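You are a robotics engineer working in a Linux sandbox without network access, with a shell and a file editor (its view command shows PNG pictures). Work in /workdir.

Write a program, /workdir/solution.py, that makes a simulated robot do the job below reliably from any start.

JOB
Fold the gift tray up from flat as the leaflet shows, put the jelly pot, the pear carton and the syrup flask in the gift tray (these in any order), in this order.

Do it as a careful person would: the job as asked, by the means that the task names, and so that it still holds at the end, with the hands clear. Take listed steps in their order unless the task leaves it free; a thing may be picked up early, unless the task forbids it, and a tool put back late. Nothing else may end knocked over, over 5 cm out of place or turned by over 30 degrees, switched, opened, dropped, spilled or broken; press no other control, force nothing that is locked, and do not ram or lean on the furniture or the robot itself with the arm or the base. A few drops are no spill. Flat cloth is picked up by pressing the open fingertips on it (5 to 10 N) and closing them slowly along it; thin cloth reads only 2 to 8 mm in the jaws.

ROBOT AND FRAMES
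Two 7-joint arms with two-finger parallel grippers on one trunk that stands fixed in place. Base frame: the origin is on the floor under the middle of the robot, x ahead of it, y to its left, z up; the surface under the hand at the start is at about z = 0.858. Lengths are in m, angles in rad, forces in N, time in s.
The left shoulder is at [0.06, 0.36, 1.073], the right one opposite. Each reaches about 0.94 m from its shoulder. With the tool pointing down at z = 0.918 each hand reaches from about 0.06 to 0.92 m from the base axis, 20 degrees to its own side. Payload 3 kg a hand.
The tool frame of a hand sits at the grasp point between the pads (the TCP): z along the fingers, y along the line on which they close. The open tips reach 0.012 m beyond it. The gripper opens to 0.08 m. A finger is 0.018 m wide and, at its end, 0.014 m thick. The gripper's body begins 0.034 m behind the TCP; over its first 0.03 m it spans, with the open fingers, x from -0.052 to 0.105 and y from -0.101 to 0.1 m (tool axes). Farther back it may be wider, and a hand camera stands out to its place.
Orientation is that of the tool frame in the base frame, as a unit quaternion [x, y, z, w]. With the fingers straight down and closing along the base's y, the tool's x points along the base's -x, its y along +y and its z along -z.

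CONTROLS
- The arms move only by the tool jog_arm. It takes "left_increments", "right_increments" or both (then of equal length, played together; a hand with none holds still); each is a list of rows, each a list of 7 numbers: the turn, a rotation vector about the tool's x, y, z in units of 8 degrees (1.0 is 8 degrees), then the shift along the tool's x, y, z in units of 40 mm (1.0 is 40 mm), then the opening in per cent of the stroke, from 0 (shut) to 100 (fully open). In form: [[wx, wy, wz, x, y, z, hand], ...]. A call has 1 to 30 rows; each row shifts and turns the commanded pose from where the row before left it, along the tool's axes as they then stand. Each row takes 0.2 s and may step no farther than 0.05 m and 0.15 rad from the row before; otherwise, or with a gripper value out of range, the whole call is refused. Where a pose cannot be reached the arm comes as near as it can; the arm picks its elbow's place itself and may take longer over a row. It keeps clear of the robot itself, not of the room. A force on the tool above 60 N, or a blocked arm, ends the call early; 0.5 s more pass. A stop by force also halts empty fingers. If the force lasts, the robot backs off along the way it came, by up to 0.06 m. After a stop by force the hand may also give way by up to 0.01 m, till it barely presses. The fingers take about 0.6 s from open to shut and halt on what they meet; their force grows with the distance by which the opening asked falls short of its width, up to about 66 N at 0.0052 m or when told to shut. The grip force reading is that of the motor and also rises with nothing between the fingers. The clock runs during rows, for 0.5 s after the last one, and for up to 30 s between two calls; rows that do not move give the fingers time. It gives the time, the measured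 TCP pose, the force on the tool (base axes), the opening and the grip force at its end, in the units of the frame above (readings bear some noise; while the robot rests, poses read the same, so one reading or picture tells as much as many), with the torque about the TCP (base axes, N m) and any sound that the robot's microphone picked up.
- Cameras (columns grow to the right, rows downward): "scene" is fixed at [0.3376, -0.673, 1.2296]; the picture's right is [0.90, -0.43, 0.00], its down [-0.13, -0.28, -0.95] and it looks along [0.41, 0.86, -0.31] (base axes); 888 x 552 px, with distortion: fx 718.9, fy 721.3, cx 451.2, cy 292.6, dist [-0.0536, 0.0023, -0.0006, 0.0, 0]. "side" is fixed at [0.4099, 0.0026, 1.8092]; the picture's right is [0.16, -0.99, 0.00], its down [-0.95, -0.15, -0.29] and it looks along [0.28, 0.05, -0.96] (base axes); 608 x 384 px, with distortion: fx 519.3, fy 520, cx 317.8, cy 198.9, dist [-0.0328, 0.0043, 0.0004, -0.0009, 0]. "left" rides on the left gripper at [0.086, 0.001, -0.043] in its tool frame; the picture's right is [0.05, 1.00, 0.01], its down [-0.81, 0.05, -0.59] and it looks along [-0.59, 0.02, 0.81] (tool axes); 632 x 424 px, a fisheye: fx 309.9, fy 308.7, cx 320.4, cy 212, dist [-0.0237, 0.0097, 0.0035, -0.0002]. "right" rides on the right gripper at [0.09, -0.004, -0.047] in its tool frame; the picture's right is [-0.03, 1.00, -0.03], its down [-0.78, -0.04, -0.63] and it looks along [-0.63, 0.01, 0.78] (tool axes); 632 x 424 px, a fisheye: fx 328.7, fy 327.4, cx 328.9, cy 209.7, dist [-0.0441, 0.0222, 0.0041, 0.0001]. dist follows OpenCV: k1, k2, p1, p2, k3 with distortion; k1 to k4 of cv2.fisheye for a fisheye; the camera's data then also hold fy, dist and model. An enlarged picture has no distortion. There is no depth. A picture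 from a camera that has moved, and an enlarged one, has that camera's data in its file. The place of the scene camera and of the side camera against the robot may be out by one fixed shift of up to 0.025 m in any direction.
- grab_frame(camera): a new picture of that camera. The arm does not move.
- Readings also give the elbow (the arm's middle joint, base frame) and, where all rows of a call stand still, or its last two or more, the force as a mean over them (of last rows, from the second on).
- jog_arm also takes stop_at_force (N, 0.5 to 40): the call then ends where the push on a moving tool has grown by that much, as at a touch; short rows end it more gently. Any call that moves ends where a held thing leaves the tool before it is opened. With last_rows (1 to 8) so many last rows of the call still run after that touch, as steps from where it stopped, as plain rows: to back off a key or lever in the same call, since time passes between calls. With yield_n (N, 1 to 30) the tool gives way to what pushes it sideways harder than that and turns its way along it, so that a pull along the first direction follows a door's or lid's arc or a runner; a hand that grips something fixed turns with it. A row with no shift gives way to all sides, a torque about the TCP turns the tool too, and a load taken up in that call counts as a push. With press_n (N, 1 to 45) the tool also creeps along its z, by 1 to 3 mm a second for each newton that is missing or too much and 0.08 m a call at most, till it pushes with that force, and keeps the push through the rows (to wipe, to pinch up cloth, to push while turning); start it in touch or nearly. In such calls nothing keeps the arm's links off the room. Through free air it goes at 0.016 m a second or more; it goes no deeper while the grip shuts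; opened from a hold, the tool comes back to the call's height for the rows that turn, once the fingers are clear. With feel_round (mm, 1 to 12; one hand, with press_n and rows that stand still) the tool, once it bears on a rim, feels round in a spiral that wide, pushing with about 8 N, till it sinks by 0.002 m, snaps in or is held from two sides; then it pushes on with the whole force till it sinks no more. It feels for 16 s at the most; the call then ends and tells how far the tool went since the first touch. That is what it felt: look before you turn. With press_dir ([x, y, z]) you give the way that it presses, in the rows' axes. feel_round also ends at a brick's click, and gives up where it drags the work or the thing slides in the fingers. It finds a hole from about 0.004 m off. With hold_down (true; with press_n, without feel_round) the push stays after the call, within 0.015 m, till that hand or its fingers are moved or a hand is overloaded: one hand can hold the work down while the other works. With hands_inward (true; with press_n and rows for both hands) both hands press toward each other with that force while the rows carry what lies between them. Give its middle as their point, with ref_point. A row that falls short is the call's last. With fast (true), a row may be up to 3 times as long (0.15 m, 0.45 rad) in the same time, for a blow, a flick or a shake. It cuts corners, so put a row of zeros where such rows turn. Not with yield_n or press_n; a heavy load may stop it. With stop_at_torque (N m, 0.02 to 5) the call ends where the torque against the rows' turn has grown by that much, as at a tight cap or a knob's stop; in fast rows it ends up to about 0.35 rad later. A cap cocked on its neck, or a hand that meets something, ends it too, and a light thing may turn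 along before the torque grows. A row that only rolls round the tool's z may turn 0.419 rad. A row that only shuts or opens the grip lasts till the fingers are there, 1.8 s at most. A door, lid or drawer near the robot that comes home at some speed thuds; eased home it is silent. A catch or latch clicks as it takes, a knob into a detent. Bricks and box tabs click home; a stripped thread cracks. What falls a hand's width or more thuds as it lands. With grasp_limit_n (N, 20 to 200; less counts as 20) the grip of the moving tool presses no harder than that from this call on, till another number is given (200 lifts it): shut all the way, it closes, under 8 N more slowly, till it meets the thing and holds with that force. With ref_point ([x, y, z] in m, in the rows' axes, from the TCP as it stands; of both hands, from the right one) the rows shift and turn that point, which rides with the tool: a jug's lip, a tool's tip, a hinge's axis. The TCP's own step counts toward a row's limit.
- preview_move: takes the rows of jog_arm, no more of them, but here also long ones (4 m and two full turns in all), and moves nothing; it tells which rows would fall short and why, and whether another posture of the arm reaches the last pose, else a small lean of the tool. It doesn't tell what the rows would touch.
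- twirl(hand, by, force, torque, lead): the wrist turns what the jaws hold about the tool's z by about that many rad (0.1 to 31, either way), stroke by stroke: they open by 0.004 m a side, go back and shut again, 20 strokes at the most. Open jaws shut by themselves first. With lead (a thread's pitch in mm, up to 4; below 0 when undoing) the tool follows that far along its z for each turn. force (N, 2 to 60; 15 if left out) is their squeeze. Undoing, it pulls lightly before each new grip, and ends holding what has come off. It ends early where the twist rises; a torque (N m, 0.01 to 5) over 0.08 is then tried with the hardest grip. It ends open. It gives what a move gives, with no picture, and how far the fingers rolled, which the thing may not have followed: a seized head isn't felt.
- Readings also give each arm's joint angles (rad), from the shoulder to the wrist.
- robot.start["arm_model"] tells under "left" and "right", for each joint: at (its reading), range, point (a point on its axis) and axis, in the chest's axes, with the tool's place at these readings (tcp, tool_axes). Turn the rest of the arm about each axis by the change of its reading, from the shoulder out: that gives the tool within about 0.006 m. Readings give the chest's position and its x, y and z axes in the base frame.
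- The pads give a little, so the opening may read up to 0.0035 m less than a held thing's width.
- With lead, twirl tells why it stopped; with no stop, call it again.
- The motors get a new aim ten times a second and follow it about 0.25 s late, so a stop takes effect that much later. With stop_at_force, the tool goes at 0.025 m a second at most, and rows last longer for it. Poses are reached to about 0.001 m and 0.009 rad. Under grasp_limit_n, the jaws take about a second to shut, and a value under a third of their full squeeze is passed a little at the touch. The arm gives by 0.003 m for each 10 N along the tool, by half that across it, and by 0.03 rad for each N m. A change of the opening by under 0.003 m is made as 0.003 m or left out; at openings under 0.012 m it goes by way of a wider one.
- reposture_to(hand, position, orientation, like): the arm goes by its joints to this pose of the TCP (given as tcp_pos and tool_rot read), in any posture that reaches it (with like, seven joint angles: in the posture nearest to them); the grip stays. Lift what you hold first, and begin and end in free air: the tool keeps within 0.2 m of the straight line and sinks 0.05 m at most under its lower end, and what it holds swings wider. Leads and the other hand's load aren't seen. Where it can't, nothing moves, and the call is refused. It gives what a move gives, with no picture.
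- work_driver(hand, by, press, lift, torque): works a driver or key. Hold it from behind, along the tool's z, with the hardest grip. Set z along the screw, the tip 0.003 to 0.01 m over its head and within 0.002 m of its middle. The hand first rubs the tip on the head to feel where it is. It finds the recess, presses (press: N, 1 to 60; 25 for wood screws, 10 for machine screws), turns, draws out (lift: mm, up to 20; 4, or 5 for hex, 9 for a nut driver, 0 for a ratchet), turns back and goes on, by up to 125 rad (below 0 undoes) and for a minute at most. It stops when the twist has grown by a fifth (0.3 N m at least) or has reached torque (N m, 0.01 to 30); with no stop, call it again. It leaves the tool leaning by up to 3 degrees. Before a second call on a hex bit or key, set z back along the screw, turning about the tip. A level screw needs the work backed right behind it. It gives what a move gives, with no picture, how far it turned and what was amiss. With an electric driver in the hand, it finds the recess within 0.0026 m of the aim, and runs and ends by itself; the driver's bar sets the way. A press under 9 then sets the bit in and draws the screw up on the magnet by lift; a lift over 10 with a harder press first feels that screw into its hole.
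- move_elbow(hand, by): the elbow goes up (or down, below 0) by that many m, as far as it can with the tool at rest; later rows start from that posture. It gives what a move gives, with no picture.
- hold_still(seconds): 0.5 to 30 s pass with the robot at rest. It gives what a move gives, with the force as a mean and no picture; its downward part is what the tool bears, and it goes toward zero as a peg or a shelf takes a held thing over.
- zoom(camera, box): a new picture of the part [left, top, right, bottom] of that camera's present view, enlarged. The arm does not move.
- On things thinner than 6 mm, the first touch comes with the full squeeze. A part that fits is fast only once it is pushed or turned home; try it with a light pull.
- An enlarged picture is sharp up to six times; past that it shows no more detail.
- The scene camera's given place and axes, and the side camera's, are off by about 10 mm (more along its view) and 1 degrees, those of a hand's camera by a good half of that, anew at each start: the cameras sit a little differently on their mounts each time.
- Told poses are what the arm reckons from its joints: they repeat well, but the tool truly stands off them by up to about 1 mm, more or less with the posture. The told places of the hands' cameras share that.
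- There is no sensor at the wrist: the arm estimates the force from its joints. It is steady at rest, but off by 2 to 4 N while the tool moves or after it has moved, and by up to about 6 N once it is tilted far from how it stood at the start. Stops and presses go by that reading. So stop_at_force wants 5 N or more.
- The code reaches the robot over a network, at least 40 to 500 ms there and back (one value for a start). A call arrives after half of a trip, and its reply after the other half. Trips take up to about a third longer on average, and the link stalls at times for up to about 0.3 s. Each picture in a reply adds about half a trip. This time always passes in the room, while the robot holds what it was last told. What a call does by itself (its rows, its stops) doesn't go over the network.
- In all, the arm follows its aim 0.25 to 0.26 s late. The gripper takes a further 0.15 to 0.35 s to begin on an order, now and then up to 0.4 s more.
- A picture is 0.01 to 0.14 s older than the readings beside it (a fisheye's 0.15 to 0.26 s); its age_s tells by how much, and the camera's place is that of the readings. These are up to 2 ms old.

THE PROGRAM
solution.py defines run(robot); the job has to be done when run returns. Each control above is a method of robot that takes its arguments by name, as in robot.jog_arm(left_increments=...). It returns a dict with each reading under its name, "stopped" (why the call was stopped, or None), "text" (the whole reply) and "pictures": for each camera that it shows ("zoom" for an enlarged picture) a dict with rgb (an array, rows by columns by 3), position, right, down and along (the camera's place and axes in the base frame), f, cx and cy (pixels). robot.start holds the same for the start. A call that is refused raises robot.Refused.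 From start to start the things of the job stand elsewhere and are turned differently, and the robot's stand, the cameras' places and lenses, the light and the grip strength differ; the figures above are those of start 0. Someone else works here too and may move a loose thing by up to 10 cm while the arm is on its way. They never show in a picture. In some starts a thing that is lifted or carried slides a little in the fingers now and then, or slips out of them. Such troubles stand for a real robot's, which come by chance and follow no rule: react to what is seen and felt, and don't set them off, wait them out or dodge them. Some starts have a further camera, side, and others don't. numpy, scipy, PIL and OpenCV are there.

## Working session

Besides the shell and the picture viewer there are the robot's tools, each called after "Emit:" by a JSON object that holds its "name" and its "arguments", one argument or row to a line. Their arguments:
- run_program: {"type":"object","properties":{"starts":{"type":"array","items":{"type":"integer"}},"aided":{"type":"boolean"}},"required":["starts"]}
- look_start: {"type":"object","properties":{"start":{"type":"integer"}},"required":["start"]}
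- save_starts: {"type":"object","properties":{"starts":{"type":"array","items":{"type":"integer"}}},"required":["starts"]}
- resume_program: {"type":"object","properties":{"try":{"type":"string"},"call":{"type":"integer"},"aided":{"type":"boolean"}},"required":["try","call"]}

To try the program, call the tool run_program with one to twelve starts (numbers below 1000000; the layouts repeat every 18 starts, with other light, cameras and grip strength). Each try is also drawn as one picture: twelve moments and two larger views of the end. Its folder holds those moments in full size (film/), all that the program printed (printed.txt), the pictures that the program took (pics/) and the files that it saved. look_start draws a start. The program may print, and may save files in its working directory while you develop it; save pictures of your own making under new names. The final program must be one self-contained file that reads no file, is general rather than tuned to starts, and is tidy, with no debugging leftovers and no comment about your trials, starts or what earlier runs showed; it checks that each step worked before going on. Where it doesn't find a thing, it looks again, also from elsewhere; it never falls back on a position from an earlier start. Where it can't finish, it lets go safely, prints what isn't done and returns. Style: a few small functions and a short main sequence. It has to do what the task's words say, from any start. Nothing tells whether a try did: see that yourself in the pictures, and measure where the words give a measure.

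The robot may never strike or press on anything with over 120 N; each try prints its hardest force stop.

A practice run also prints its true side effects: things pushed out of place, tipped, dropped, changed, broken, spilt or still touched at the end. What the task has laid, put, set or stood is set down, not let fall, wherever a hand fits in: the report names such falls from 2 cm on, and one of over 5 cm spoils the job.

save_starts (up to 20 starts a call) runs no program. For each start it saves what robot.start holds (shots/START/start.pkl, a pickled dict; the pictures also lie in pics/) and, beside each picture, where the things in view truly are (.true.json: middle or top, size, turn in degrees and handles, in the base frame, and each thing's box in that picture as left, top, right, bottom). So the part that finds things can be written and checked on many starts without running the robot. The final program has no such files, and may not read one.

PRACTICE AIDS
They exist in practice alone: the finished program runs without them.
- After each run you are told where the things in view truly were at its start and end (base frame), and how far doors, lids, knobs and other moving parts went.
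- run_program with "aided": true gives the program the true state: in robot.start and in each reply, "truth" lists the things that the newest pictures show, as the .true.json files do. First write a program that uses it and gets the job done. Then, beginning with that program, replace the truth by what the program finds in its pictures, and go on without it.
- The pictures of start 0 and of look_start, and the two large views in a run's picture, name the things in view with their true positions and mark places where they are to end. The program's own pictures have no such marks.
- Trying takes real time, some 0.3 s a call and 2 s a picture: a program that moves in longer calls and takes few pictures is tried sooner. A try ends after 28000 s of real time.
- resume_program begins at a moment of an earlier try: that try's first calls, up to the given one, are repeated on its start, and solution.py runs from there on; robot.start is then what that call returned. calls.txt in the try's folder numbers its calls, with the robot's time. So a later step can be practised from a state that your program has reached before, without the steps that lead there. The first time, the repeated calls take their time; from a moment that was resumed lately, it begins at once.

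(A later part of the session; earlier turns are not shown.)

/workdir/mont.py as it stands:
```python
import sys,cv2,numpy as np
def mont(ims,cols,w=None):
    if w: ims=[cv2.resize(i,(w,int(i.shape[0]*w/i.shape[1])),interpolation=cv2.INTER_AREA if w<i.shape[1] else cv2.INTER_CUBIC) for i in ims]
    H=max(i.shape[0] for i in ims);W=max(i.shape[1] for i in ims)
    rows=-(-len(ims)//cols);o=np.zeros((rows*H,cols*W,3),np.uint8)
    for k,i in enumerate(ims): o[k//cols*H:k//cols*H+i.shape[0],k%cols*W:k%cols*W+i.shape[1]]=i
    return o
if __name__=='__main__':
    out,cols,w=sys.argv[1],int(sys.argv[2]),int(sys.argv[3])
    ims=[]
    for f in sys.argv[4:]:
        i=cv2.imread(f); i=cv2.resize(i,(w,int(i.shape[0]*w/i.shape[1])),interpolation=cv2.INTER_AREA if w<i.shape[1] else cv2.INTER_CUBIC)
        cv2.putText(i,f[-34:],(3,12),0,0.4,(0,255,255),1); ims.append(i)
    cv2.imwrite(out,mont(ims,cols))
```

View /workdir/v/a.png

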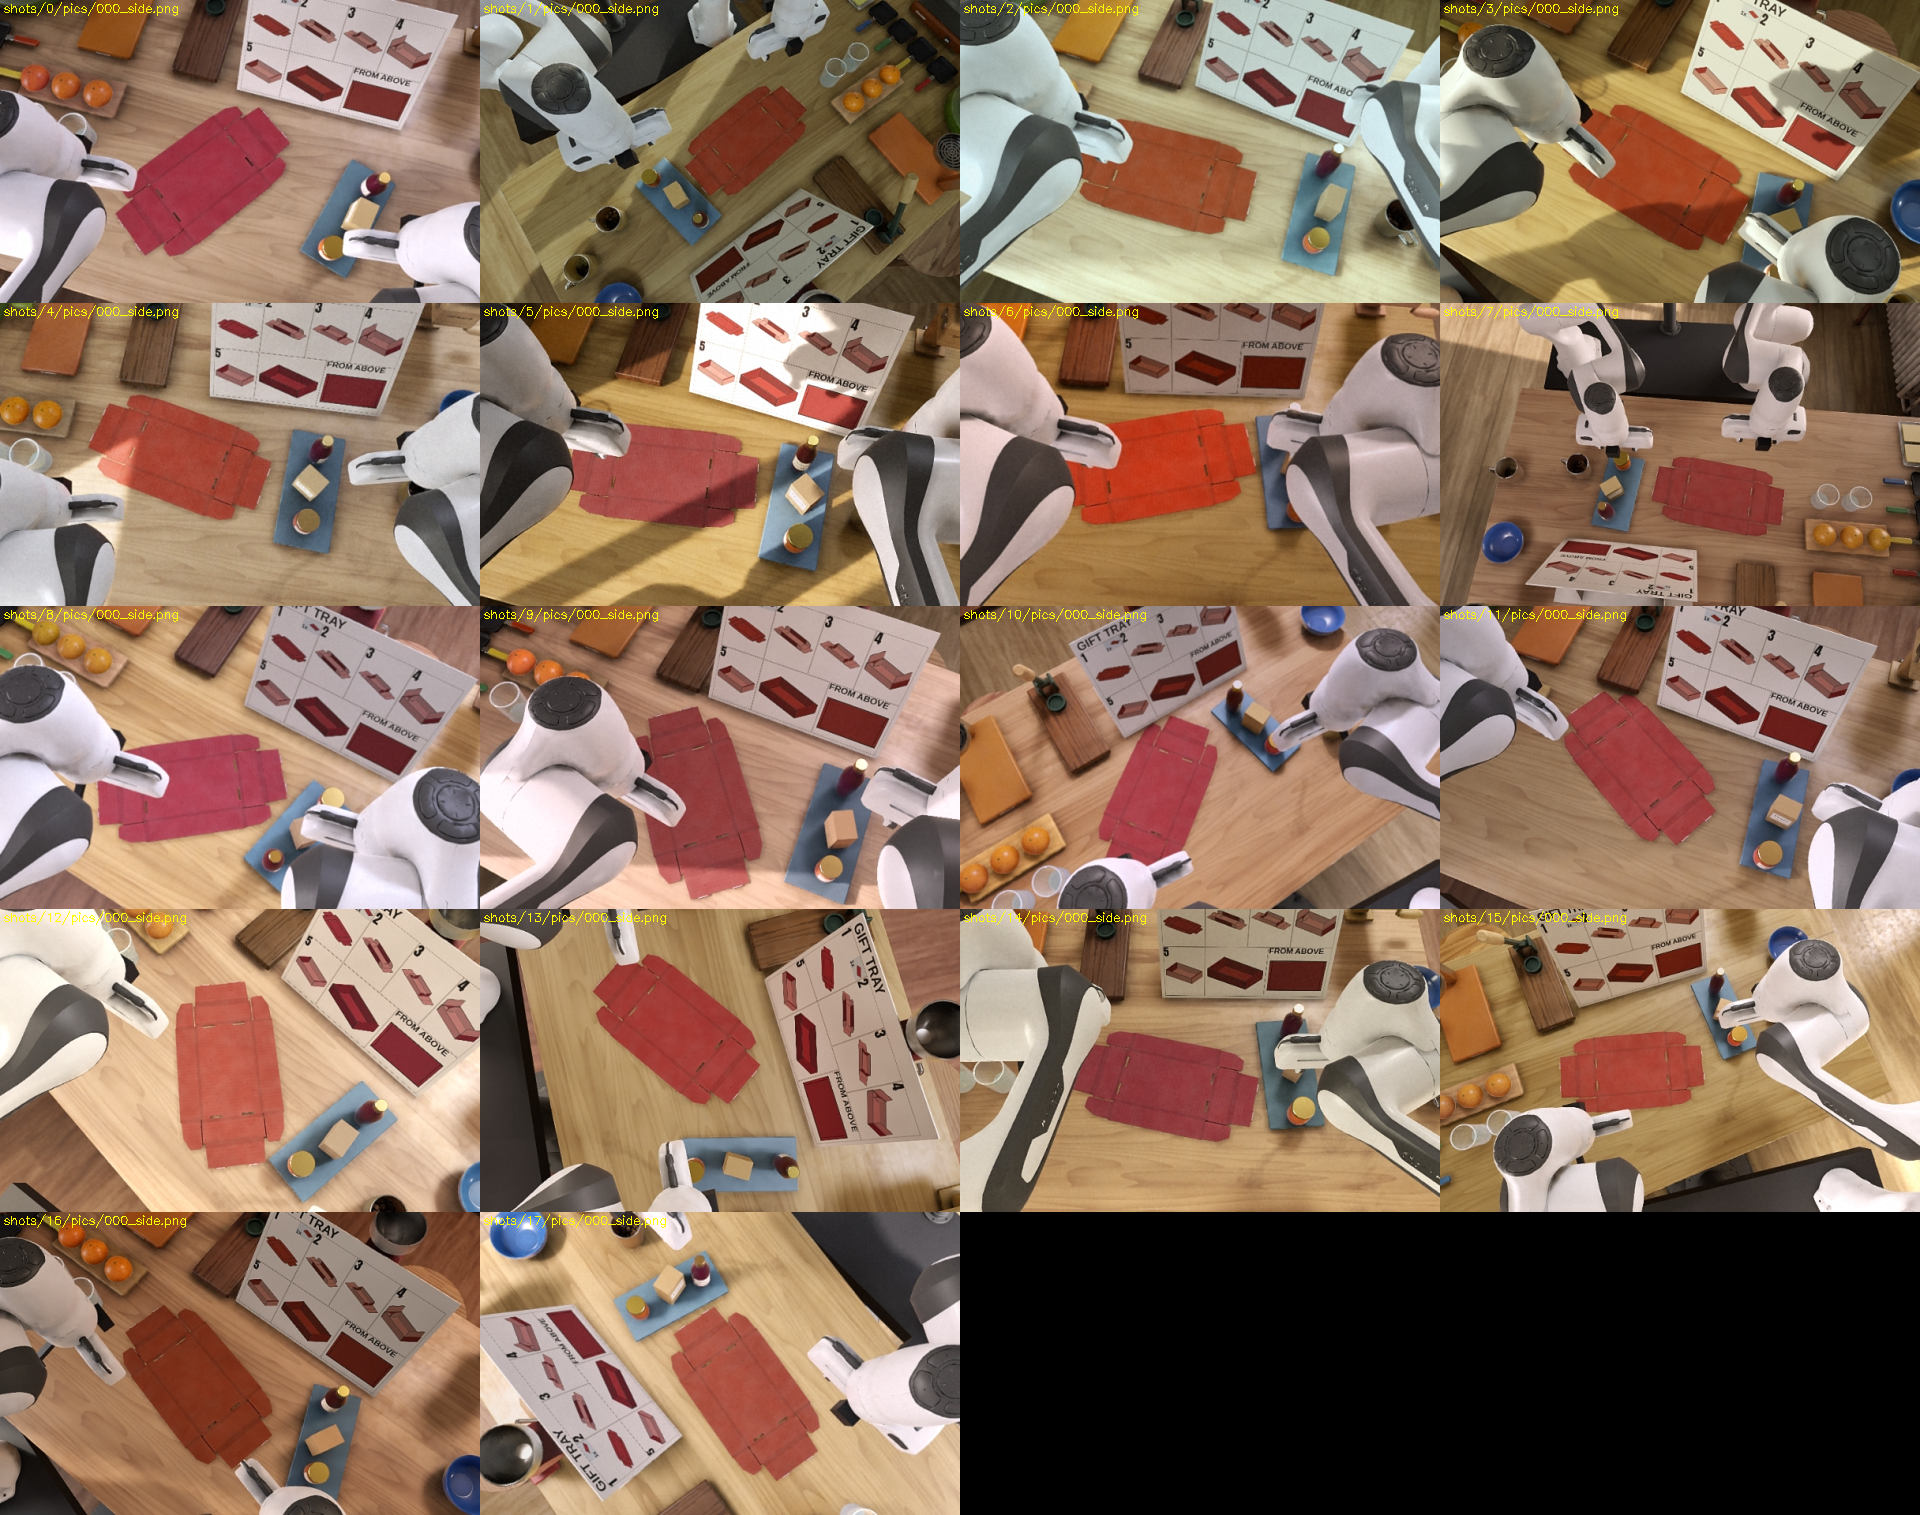

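```bash
cd /workdir; cat > solution.py <<'E'
def run(robot):
    r=robot.zoom(camera='side',box=[300,0,580,170])
    print(r['text']); print({k:v for k,v in r['pictures']['zoom'].items() if k!='rgb'}, r['pictures']['zoom']['rgb'].shape)
    r=robot.zoom(camera='scene',box=[610,160,790,300])
    r=robot.zoom(camera='scene',box=[720,200,888,340])
    r=robot.zoom(camera='scene',box=[560,260,720,400])
    r=robot.zoom(camera='scene',box=[210,300,400,420])
    r=robot.zoom(camera='scene',box=[390,300,600,420])
    r=robot.zoom(camera='side',box=[135,125,380,335])
    r=robot.zoom(camera='left',box=[130,0,360,170])
    print({k:v for k,v in r['pictures']['zoom'].items() if k!='rgb'}, r['pictures']['zoom']['rgb'].shape)
    print(r.get('truth'))
E
cat shots/7/pics/000_side.true.json
```

```text
{"time_s": 0.0, "things": [{"name": "gift tray", "centre": [0.604, 0.211, 0.867], "size": [0.226, 0.133, 0.003], "yaw": 82.0, "tilt": 0, "foot_top_z": [0.866, 0.869], "box": [305, 212, 399, 277]}, {"name": "jelly pot", "centre": [0.517, -0.115, 0.908], "size": [0.051, 0.051, 0.062], "yaw": -81.0, "tilt": 0, "foot_top_z": [0.877, 0.939], "box": [220, 188, 242, 213]}, {"name": "gift tray inside", "top": [0.6, 0.212, 0.869], "size": [0.182, 0.106], "yaw": 82.0}, {"name": "pear carton", "centre": [0.618, -0.134, 0.919], "size": [0.058, 0.041, 0.085], "yaw": 126.0, "tilt": 0, "foot_top_z": [0.877, 0.961], "box": [202, 218, 234, 252]}, {"name": "syrup flask", "centre": [0.692, -0.144, 0.941], "size": [0.044, 0.044, 0.128], "yaw": 20.0, "tilt": 0, "foot_top_z": [0.877, 1.005], "box": [199, 251, 222, 276]}, {"name": "gift tray right board", "centre": [0.612, -0.121, 0.871], "size": [0.123, 0.25, 0.011], "yaw": -98.0, "tilt": 0, "foot_top_z": [0.866, 0.877], "box": [191, 195, 259, 290]}, {"name":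 "hazelnut cup", "centre": [0.541, -0.269, 0.903], "size": [0.104, 0.072, 0.075], "yaw": -106.0, "tilt": 0, "foot_top_z": [0.866, 0.941], "handles": [[0.529, -0.312, 0.907]], "box": [152, 191, 191, 223]}, {"name": "gift tray left inner wall", "centre": [0.578, 0.021, 0.867], "handles": [[0.576, 0.006, 0.867]], "moves": "turns", "axis": [-0.99, 0.14, 0.0], "pivot": [0.581, 0.044, 0.867], "now": 0.0, "shut_open": [90.0, 0.0], "box": [268, 207, 294, 255]}, {"name": "gift tray left wall top", "centre": [0.582, 0.048, 0.867], "moves": "turns", "axis": [-0.99, 0.14, 0.0], "pivot": [0.582, 0.051, 0.867], "now": 0.0, "shut_open": [90.0, 0.0], "box": [285, 209, 297, 255]}, {"name": "gift tray left outer wall", "centre": [0.585, 0.075, 0.867], "moves": "turns", "axis": [-0.99, 0.14, 0.0], "pivot": [0.589, 0.099, 0.867], "now": 0.0, "shut_open": [90.0, 0.0], "box": [287, 208, 314, 260]}, {"name": "gift tray left back ear", "centre": [0.497, 0.085, 0.867], "handles": [[0.497, 0.06, 0.867]], "moves": "turns", "axis": [-0.99, 0.14, 0.0], "pivot": [0.499, 0.115, 0.867], "now": 0.0, "shut_open": [90.0, 0.0], "box": [293, 195, 318, 211]}, {"name": "gift tray left front ear", "centre": [0.674, 0.061, 0.867], "handles": [[0.666, 0.037, 0.867]], "moves": "turns", "axis": [-0.99, 0.14, 0.0], "pivot": [0.679, 0.09, 0.867], "now": 0.0, "shut_open": [90.0, 0.0], "box": [281, 256, 306, 277]}, {"name": "gift tray back wall", "centre": [0.514, 0.223, 0.867], "moves": "turns", "axis": [0.14, 0.99, 0.0], "pivot": [0.538, 0.22, 0.867], "now": 0.0, "shut_open": [90.0, 0.0], "box": [316, 196, 399, 227]}, {"name": "gift tray right back ear", "centre": [0.534, 0.361, 0.867], "handles": [[0.542, 0.385, 0.867]], "moves": "turns", "axis": [0.99, -0.14, 0.0], "pivot": [0.528, 0.332, 0.867], "now": 0.0, "shut_open":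 [90.0, 0.0], "box": [397, 211, 422, 230]}, {"name": "gift tray right outer wall", "centre": [0.623, 0.347, 0.867], "moves": "turns", "axis": [0.99, -0.14, 0.0], "pivot": [0.619, 0.323, 0.867], "now": 0.0, "shut_open": [90.0, 0.0], "box": [392, 227, 416, 281]}, {"name": "gift tray right wall top", "centre": [0.626, 0.374, 0.867], "moves": "turns", "axis": [0.99, -0.14, 0.0], "pivot": [0.626, 0.371, 0.867], "now": 0.0, "shut_open": [90.0, 0.0], "box": [411, 232, 419, 279]}]}
```

Emit:
{"name": "run_program", "arguments": {
  "starts": [0],
  "aided": true
}}

```text
start 0: the program ran to its end; ended at 5 s after 8 calls; force stops 0; side effects: none; picture: runs/002_start0/film.png
truly, at the start (base frame, m): gift tray middle [0.638, 0.159, 0.859], turned -42.0 degrees; jelly pot middle [0.517, -0.149, 0.901], turned -99.0 degrees; gift tray inside top [0.641, 0.162, 0.861], turned -42.0 degrees; pear carton middle [0.591, -0.2, 0.915], turned 162.0 degrees; syrup flask middle [0.667, -0.227, 0.931], turned -177.0 degrees; gift tray left back ear middle [0.596, 0.319, 0.859], turned to 0.0 degrees (shut 90.0, open 0.0); gift tray left inner wall middle [0.497, 0.288, 0.859], turned to 0.0 degrees (shut 90.0, open 0.0); gift tray left wall top middle [0.517, 0.27, 0.859], turned to 0.0 degrees (shut 90.0, open 0.0); gift tray left outer wall middle [0.537, 0.252, 0.859], turned to 0.0 degrees (shut 90.0, open 0.0); gift tray right board middle [0.598, -0.188, 0.864], turned -113.0 degrees; hazelnut cup middle [0.559, -0.398, 0.896], turned -132.0 degrees; gift tray left front ear middle [0.475, 0.187, 0.859], turned to 0.0 degrees (shut 90.0, open 0.0); juice glass middle [0.688, 0.466, 0.901], turned 84.0 degrees; gift tray back wall middle [0.7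, 0.226, 0.859], turned to 0.0 degrees (shut 90.0, open 0.0); gift tray front wall middle [0.577, 0.092, 0.859], turned to 0.0 degrees (shut 90.0, open 0.0); juice glass middle [0.699, 0.566, 0.901], turned 84.0 degrees
truly, at the end (base frame, m): gift tray middle [0.638, 0.159, 0.859], turned -42.0 degrees; jelly pot middle [0.517, -0.149, 0.901], turned -99.0 degrees; gift tray inside top [0.641, 0.162, 0.861], turned -42.0 degrees; pear carton middle [0.591, -0.2, 0.915], turned 162.0 degrees; syrup flask middle [0.667, -0.227, 0.931], turned -177.0 degrees; gift tray left back ear middle [0.596, 0.319, 0.859], turned to 0.0 degrees (shut 90.0, open 0.0); gift tray left inner wall middle [0.497, 0.288, 0.859], turned to 0.0 degrees (shut 90.0, open 0.0); gift tray left wall top middle [0.517, 0.27, 0.859], turned to 0.0 degrees (shut 90.0, open 0.0); gift tray left outer wall middle [0.537, 0.252, 0.859], turned to 0.0 degrees (shut 90.0, open 0.0); gift tray right board middle [0.598, -0.188, 0.864], turned -113.0 degrees; hazelnut cup middle [0.559, -0.398, 0.896], turned -132.0 degrees; gift tray left front ear middle [0.475, 0.187, 0.859], turned to 0.0 degrees (shut 90.0, open 0.0); juice glass middle [0.688, 0.466, 0.901], turned 84.0 degrees; gift tray back wall middle [0.7, 0.226, 0.859], turned to 0.0 degrees (shut 90.0, open 0.0); gift tray front wall middle [0.577, 0.092, 0.859], turned to 0.0 degrees (shut 90.0, open 0.0); juice glass middle [0.699, 0.566, 0.901], turned 84.0 degrees
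truly, parts that move: gift tray left back ear turns from 90 (shut) to 0 (open) degrees: 0 at the start, 0 to 0 on the way, 0 at the end; gift tray left inner wall turns from 90 (shut) to 0 (open) degrees: 0 at the start, 0 to 0 on the way, 0 at the end; gift tray left wall top turns from 90 (shut) to 0 (open) degrees: 0 at the start, 0 to 0 on the way, 0 at the end; gift tray left outer wall turns from 90 (shut) to 0 (open) degrees: 0 at the start, 0 to 0 on the way, 0 at the end; gift tray left front ear turns from 90 (shut) to 0 (open) degrees: 0 at the start, 0 to 0 on the way, 0 at the end; gift tray back wall turns from 90 (shut) to 0 (open) degrees: 0 at the start, 0 to 0 on the way, 0 at the end; gift tray front wall turns from 90 (shut) to 0 (open) degrees: 0 at the start, 0 to 0 on the way, 0 at the end
 0.901], 'size': [0.049, 0.049, 0.062], 'yaw': -99.0, 'tilt': 0, 'foot_top_z': [0.87, 0.932]}, {'name': 'gift tray inside', 'top': [0.641, 0.162, 0.861], 'size': [0.182, 0.106], 'yaw': -42.0}, {'name': 'pear carton', 'centre': [0.591, -0.2, 0.915], 'size': [0.06, 0.043, 0.091], 'yaw': 162.0, 'tilt': 0, 'foot_top_z': [0.87, 0.96]}, {'name': 'syrup flask', 'centre': [0.667, -0.227, 0.931], 'size': [0.044, 0.044, 0.122], 'yaw': -177.0, 'tilt': 0, 'foot_top_z': [0.87, 0.992]}, {'name': 'gift tray left back ear', 'centre': [0.596, 0.319, 0.859], 'handles': [[0.575, 0.333, 0.859]], 'moves': 'turns', 'axis': [0.67, 0.74, 0.0], 'pivot': [0.619, 0.3, 0.859], 'now': 0.0, 'shut_open': [90.0, 0.0]}, {'name': 'gift tray left inner wall', 'centre': [0.497, 0.288, 0.859], 'handles': [[0.485, 0.299, 0.859]], 'moves': 'turns', 'axis': [0.67, 0.74, 0.0], 'pivot': [0.514, 0.272, 0.859], 'now': 0.0, 'shut_open': [90.0, 0.0]}, {'name': 'gift tray left wall top', 'centre': [0.517, 0.27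, 0.859], 'moves': 'turns', 'axis': [0.67, 0.74, 0.0], 'pivot': [0.519, 0.268, 0.859], 'now': 0.0, 'shut_open': [90.0, 0.0]}, {'name': 'gift tray left outer wall', 'centre': [0.537, 0.252, 0.859], 'moves': 'turns', 'axis': [0.67, 0.74, 0.0], 'pivot': [0.555, 0.235, 0.859], 'now': 0.0, 'shut_open': [90.0, 0.0]}, {'name': 'gift tray right board', 'centre': [0.598, -0.188, 0.864], 'size': [0.118, 0.252, 0.012], 'yaw': -113.0, 'tilt': 0, 'foot_top_z': [0.858, 0.87]}, {'name': 'hazelnut cup', 'centre': [0.559, -0.398, 0.896], 'size': [0.104, 0.072, 0.075], 'yaw': -132.0, 'tilt': 0, 'foot_top_z': [0.858, 0.933], 'handles': [[0.529, -0.432, 0.899]]}, {'name': 'gift tray left front ear', 'centre': [0.475, 0.187, 0.859], 'handles': [[0.459, 0.207, 0.859]], 'moves': 'turns', 'axis': [0.67, 0.74, 0.0], 'pivot': [0.496, 0.166, 0.859], 'now': 0.0, 'shut_open': [90.0, 0.0]}, {'name': 'juice glass', 'centre': [0.688, 0.466, 0.901], 'size': [0.068, 0.068, 0.085], 'yaw': 84.0, 'tilt': 0, 'foot_top_z': [0.858, 0.943]}, {'name': 'gift tray back wall', 'centre': [0.7, 0.226, 0.859], 'moves': 'turns', 'axis': [0.74, -0.67, 0.0], 'pivot': [0.683, 0.208, 0.859], 'now': 0.0, 'shut_open': [90.0, 0.0]}, {'name': 'gift tray front wall', 'centre': [0.577, 0.092, 0.859], 'moves': 'turns', 'axis': [-0.74, 0.67, 0.0], 'pivot': [0.593, 0.11, 0.859], 'now': 0.0, 'shut_open': [90.0, 0.0]}, {'name': 'juice glass', 'centre': [0.699, 0.566, 0.901], 'size': [0.068, 0.068, 0.085], 'yaw': 84.0, 'tilt': 0, 'foot_top_z': [0.858, 0.943]}]
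```

```bash
cd /workdir; ls -R runs/002_start0; head -c 1800 runs/002_start0/printed.txt; cat runs/002_start0/calls.txt; python3 mont.py v/a.png 2 900 $(ls runs/002_start0/pics/*zoom*.png | head -4);  python3 mont.py v/b.png 2 900 $(ls runs/002_start0/pics/*zoom*.png | tail -4)
```

```text
runs/002_start0:
calls.txt
film
film.png
pics
printed.txt
solution.py

runs/002_start0/film:
00_0s.png
01_0s.png
02_0s.png
03_0s.png
04_0s.png
05_0s.png
06_5s.png
07_5s.png
08_5s.png
09_5s.png
10_5s.png
11_5s.png

runs/002_start0/pics:
000_left.json
000_left.png
000_right.json
000_right.png
000_scene.json
000_scene.png
000_side.json
000_side.png
001_zoom.json
001_zoom.png
002_zoom.json
002_zoom.png
003_zoom.json
003_zoom.png
004_zoom.json
004_zoom.png
005_zoom.json
005_zoom.png
006_zoom.json
006_zoom.png
007_zoom.json
007_zoom.png
008_zoom.json
008_zoom.png
2.14 times; it has an f, cx and cy of its own
{'position': array([0.4099, 0.0026, 1.8092]), 'right': array([ 0.1592, -0.9873,  0.    ]), 'down': array([-0.946 , -0.1525, -0.286 ]), 'along': array([ 0.2824,  0.0455, -0.9582]), 'f': 1111.8, 'cx': 38.1, 'cy': 436.9, 'age_s': 0.066} (384, 608, 3)
{'position': array([0.4603, 0.3245, 1.1689]), 'right': array([-0.0487,  0.9988, -0.0097]), 'down': array([0.8053, 0.045 , 0.5911]), 'along': array([ 0.5909,  0.021 , -0.8066]), 'f': 600.4, 'cx': 538.5, 'cy': 658.2, 'age_s': 0.169} (632, 632, 3)
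[{'name': 'gift tray', 'centre': [0.638, 0.159, 0.859], 'size': [0.226, 0.133, 0.003], 'yaw': -42.0, 'tilt': 0, 'foot_top_z': [0.858, 0.861]}, {'name': 'jelly pot', 'centre': [0.517, -0.149, 0.901], 'size': [0.049, 0.049, 0.062], 'yaw': -99.0, 'tilt': 0, 'foot_top_z': [0.87, 0.932]}, {'name': 'gift tray inside', 'top': [0.641, 0.162, 0.861], 'size': [0.182, 0.106], 'yaw': -42.0}, {'name': 'pear carton', 'centre': [0.591, -0.2, 0.915], 'size': [0.06, 0.043, 0.091], 'yaw': 162.0, 'tilt': 0, 'foot_top_z': [0.87, 0.96]}, {'name': 'syrup flask', 'centre': [0.667, -0.227, 0.931], 'size': [0.044, 0.044, 0.122], 'yaw': -177.0, 'tilt': 0, 'foot_top_z': [0.87, 0.992]}, {'name': 'gift tray left back ear', 'centre': [0.596, 0.319, 0.859], 'handles': [[0.575, 0.333, 0.859]], 'moves': 'turns', 'axis': [0.67, 0.74, 0.0], 'pivot': [0.619, 0.3, 0.859], 'now': 0.0, 'shut_open': [90.0, 0.0]}, {'name': 'gift tray left inner wall', 'centre': [0.497, 0.288, 0.859], 'handles': [[0.485, 0.299, 0.859]], 'moves': 'turns', 'axis': [0.67, 0.74, 0.0], 'pivot': [0.514, 0.272, 0.859], 'now': 0.0, 'shut_open': [90.0, 0.0]}, {'name': 'gift tray left wall top', 'centre': [0.517, 0.27, 0.859], 'moves': 'turns', 'axis': [0.67, 0.74, 0.0], 'pivot': [0.519, 0.268, 0.859], 'now':1 0.2 s zoom
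2 0.8 s zoom
3 1.4 s zoom
4 2.0 s zoom
5 2.6 s zoom
6 3.2 s zoom
7 3.9 s zoom
8 4.4 s zoom
```

View /workdir/v/a.png

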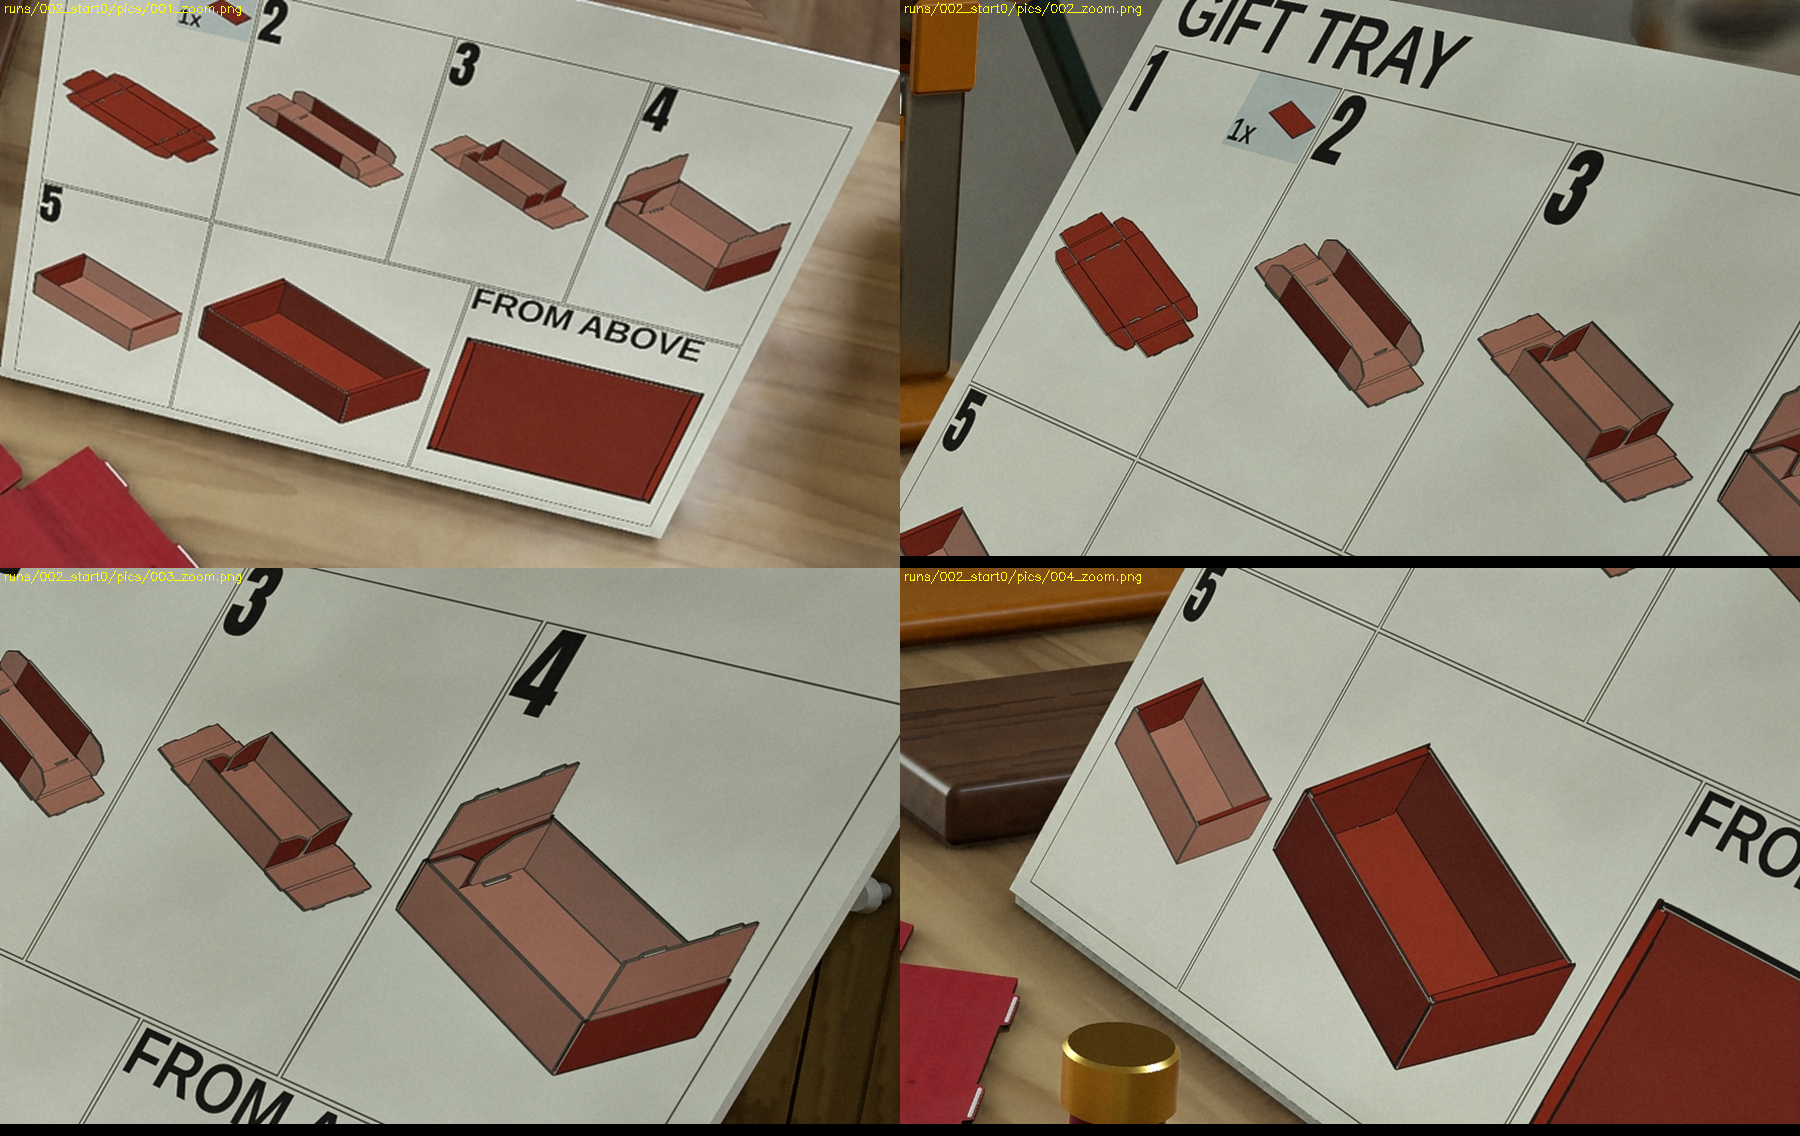

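View /workdir/v/b.png

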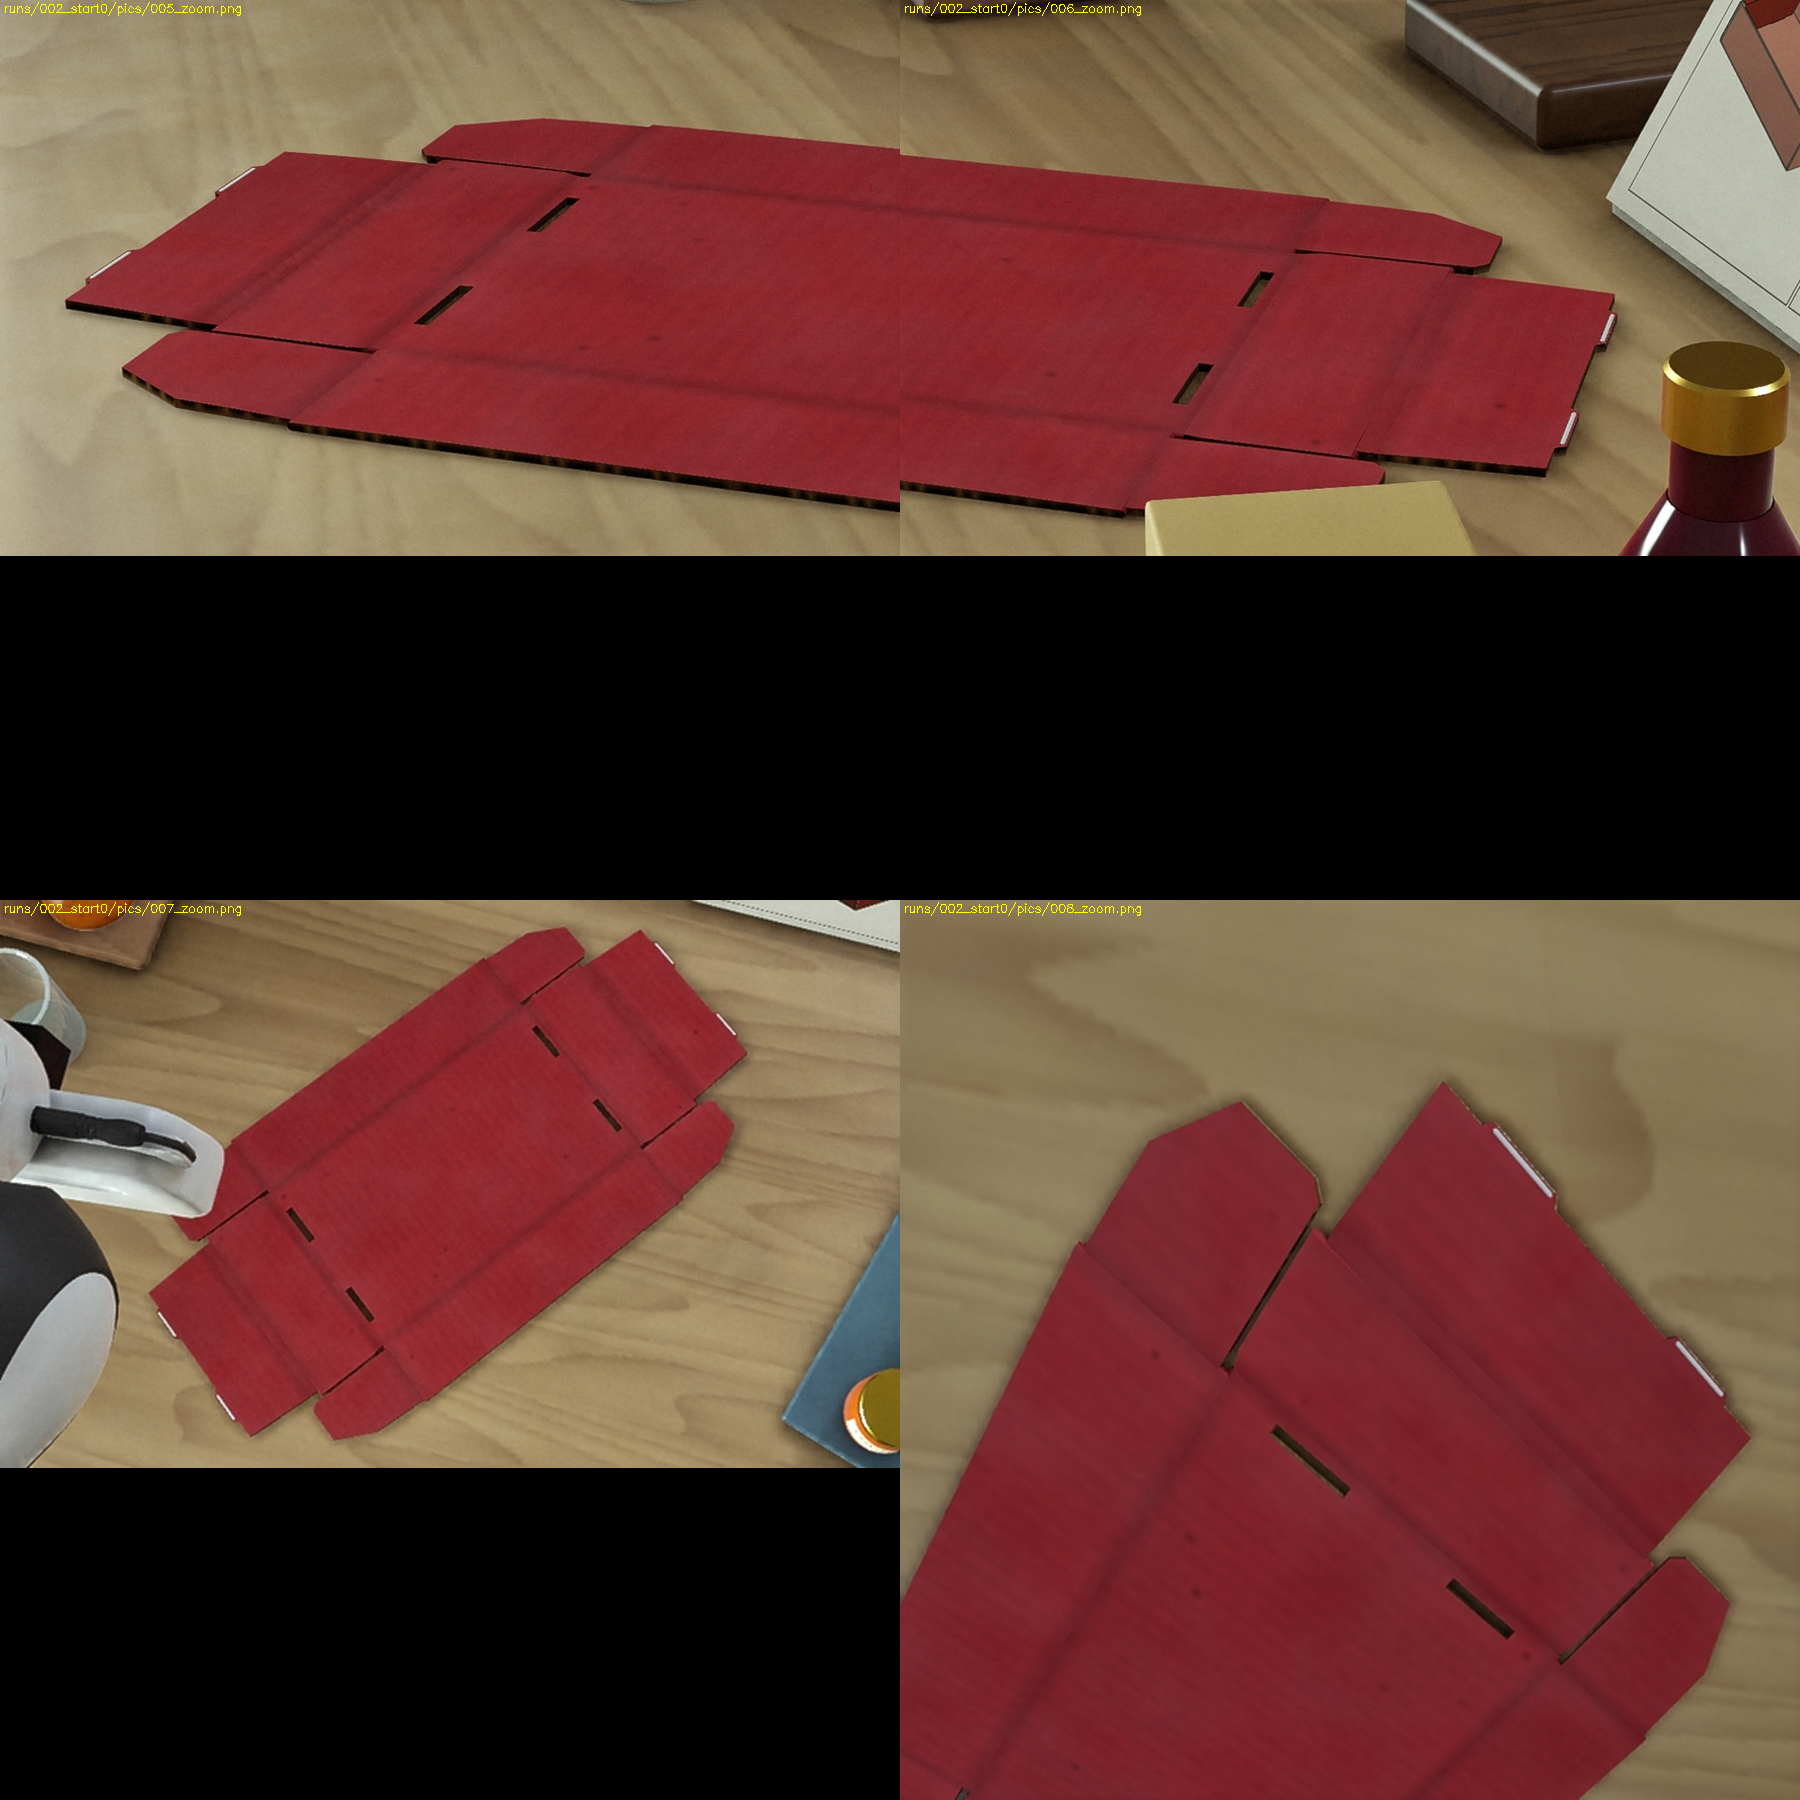

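```bash
cd /workdir; mkdir -p dev; cat > dev/lib.py <<'E'
import numpy as np, cv2, pickle
from scipy.spatial.transform import Rotation as Rot
np.set_printoptions(precision=4,suppress=True,linewidth=200)
A=np.array
UP=A([0,0,1.])
def unit(v): v=A(v,float); return v/np.linalg.norm(v)
def turn(axis,deg): return Rot.from_rotvec(unit(axis)*np.radians(deg)).as_matrix()
def tool(z,x):
    z=unit(z); x=unit(A(x,float)-z*np.dot(x,z)); return np.column_stack([x,np.cross(z,x),z])
class Rig:
    def __init__(s,robot):
        s.robot=robot; s.r=robot.start; s.cmd={}; s.open={}; s.T={}; s.cams=dict(robot.start.get('pictures',{}))
        for h in('left','right'):
            s.cmd[h]=s.pose(h); s.open[h]=float(np.clip(s.r[h+'_finger_gap']/0.0008,0,100))
            if s.open[h]<2: s.open[h]=0
        s.note(s.r)
    def note(s,r):
        for t in r.get('truth') or []: s.T[t['name']]=t
    def pose(s,h): return A(s.r[h+'_tcp_pos'],float),Rot.from_quat(s.r[h+'_tool_rot']).as_matrix()
    def force(s,h): return A(s.r[h+'_ft_force'])
    def go(s,paths,step=0.04,ang=0.14,tag='',**kw):
        """paths: hand -> list of (p,R[,open]); equal length"""
        hands=list(paths); rows={h:[] for h in hands}; poses={h:[] for h in hands}
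        cur={h:s.cmd[h] for h in hands}
        for k in range(len(paths[hands[0]])):
            n=1
            for h in hands:
                w=paths[h][k]
                n=max(n,int(np.ceil(np.linalg.norm(w[0]-cur[h][0])/step)),int(np.ceil(Rot.from_matrix(cur[h][1].T@w[1]).magnitude()/ang)))
            for h in hands:
                w=paths[h][k]; p,R=cur[h]
                if len(w)>2: s.open[h]=w[2]
                dp=(w[0]-p)/n; dw=Rot.from_matrix(R.T@w[1]).as_rotvec()/n; dR=Rot.from_rotvec(dw).as_matrix()
                for i in range(n):
                    rows[h].append([*(np.degrees(dw)/8).tolist(),*(R.T@dp/0.04).tolist(),float(s.open[h])])
                    p=p+dp; R=R@dR; poses[h].append((p,R))
                cur[h]=(p,R)
        N=len(rows[hands[0]])
        for i in range(0,N,30):
            s.r=s.robot.jog_arm(**{h+'_increments':rows[h][i:i+30] for h in hands},**kw); s.note(s.r)
            for h in hands: s.cmd[h]=poses[h][min(i+30,N)-1]
            if s.r['stopped']: break
        for h in hands:
            p,R=s.pose(h); e=p-s.cmd[h][0]; ea=np.degrees(Rot.from_matrix(R.T@s.cmd[h][1]).magnitude())
            print(f"[{s.r['time']:.1f}] {tag} {h} n={N} p={p} err_mm={(e*1000).round(1)} {ea:.1f}deg F={s.force(h).round(1)} gap={s.r[h+'_finger_gap']}",s.r['stopped'] or '', s.extra())
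            if s.r['stopped'] or 'press_n' in kw: s.cmd[h]=(p,R)
        return s.r
    def extra(s):
        return ' | '.join(l for l in s.r['text'].split('\n') if not l.startswith(('left_','right_','chest','time')))
    def to(s,h,p,R=None,op=None,**kw):
        R=s.cmd[h][1] if R is None else R
        return s.go({h:[(A(p,float),R)+((op,) if op is not None else ())]},**kw)
    def grab(s,c):
        r=s.robot.grab_frame(camera=c); s.note(r); s.cams[c]=r['pictures'][c]; return r['pictures'][c]
    def zoom_at(s,c,p,half):
        if c not in s.cams: s.grab(c)
        k=s.cams[c]; d=A(p)-k['position']; z=d@k['along']; u=k['cx']+k['f']*(d@k['right'])/z; v=k['cy']+k['f']*(d@k['down'])/z; w=k['f']*half/z
        H,W=k['rgb'].shape[:2]
        r=s.robot.zoom(camera=c,box=[int(max(0,u-w)),int(max(0,v-w*.62)),int(min(W,u+w)),int(min(H,v+w*.62))]); s.note(r); return r['pictures']['zoom']
    def angles(s,tag=''):
        t=s.T.get('gift tray',{})
        print('   ANG',tag,t.get('centre'),t.get('yaw'),t.get('tilt'),{n[10:]:t['now'] for n,t in sorted(s.T.items()) if 'now' in t and n.startswith('gift') and t['now']})
E
cat > dev/e1.py <<'E'
def run(robot):
    g=Rig(robot)
    c=A(g.T['gift tray']['centre'])
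    cam=g.cams['scene']
    d=unit([*(c-cam['position'])[:2],0])
    p=A([0.5,-0.2,1.12])
    g.to('right',p,tool(-UP,-d),100)
    print(g.r['text'], g.r.keys(), g.r['pictures'].keys(), len(g.r.get('truth',[])))
    g.zoom_at('scene',p+[0,0,0.03],0.14)
    g.to('right',p,None,0)
    g.zoom_at('scene',p+[0,0,0.01],0.06)
    g.to('right',p,tool(-UP,np.cross(UP,d)),0)
    g.zoom_at('scene',p+[0,0,0.06],0.16)
    g.zoom_at('scene',p+[0,0,0.01],0.06)
    g.to('left',c+[0,0,0.05],None,0)
    g.to('left',c+[0,0,0.0],stop_at_force=6,step=0.004)
    print(g.r['text'])
    p=g.cmd['left'][0]
    g.to('left',p)
    for dz in (0.005,0.002,0.001,0,-0.001,-0.002,-0.003,-0.003,-0.003,0.005):
        g.to('left',p+[0,0,dz],tag=str(dz))
    g.go({'left':[(p+[0,0,0.002],g.cmd['left'][1])]*6},press_n=10,hold_down=True)
    print(g.r['text'])
    g.to('right',g.cmd['right'][0]+[0,0,0.02]); print(g.pose('left')[0],g.force('left'))
    g.to('left',p+[0,0,0.03])
    print(robot.preview_move(left_increments=[[0,0,0,-20,0,0,0]]))
    print(robot.preview_move(left_increments=[[0,0,0,-1,0,0,0]]))
E
cat dev/lib.py dev/e1.py > solution.py
```

```text
(no output)
```

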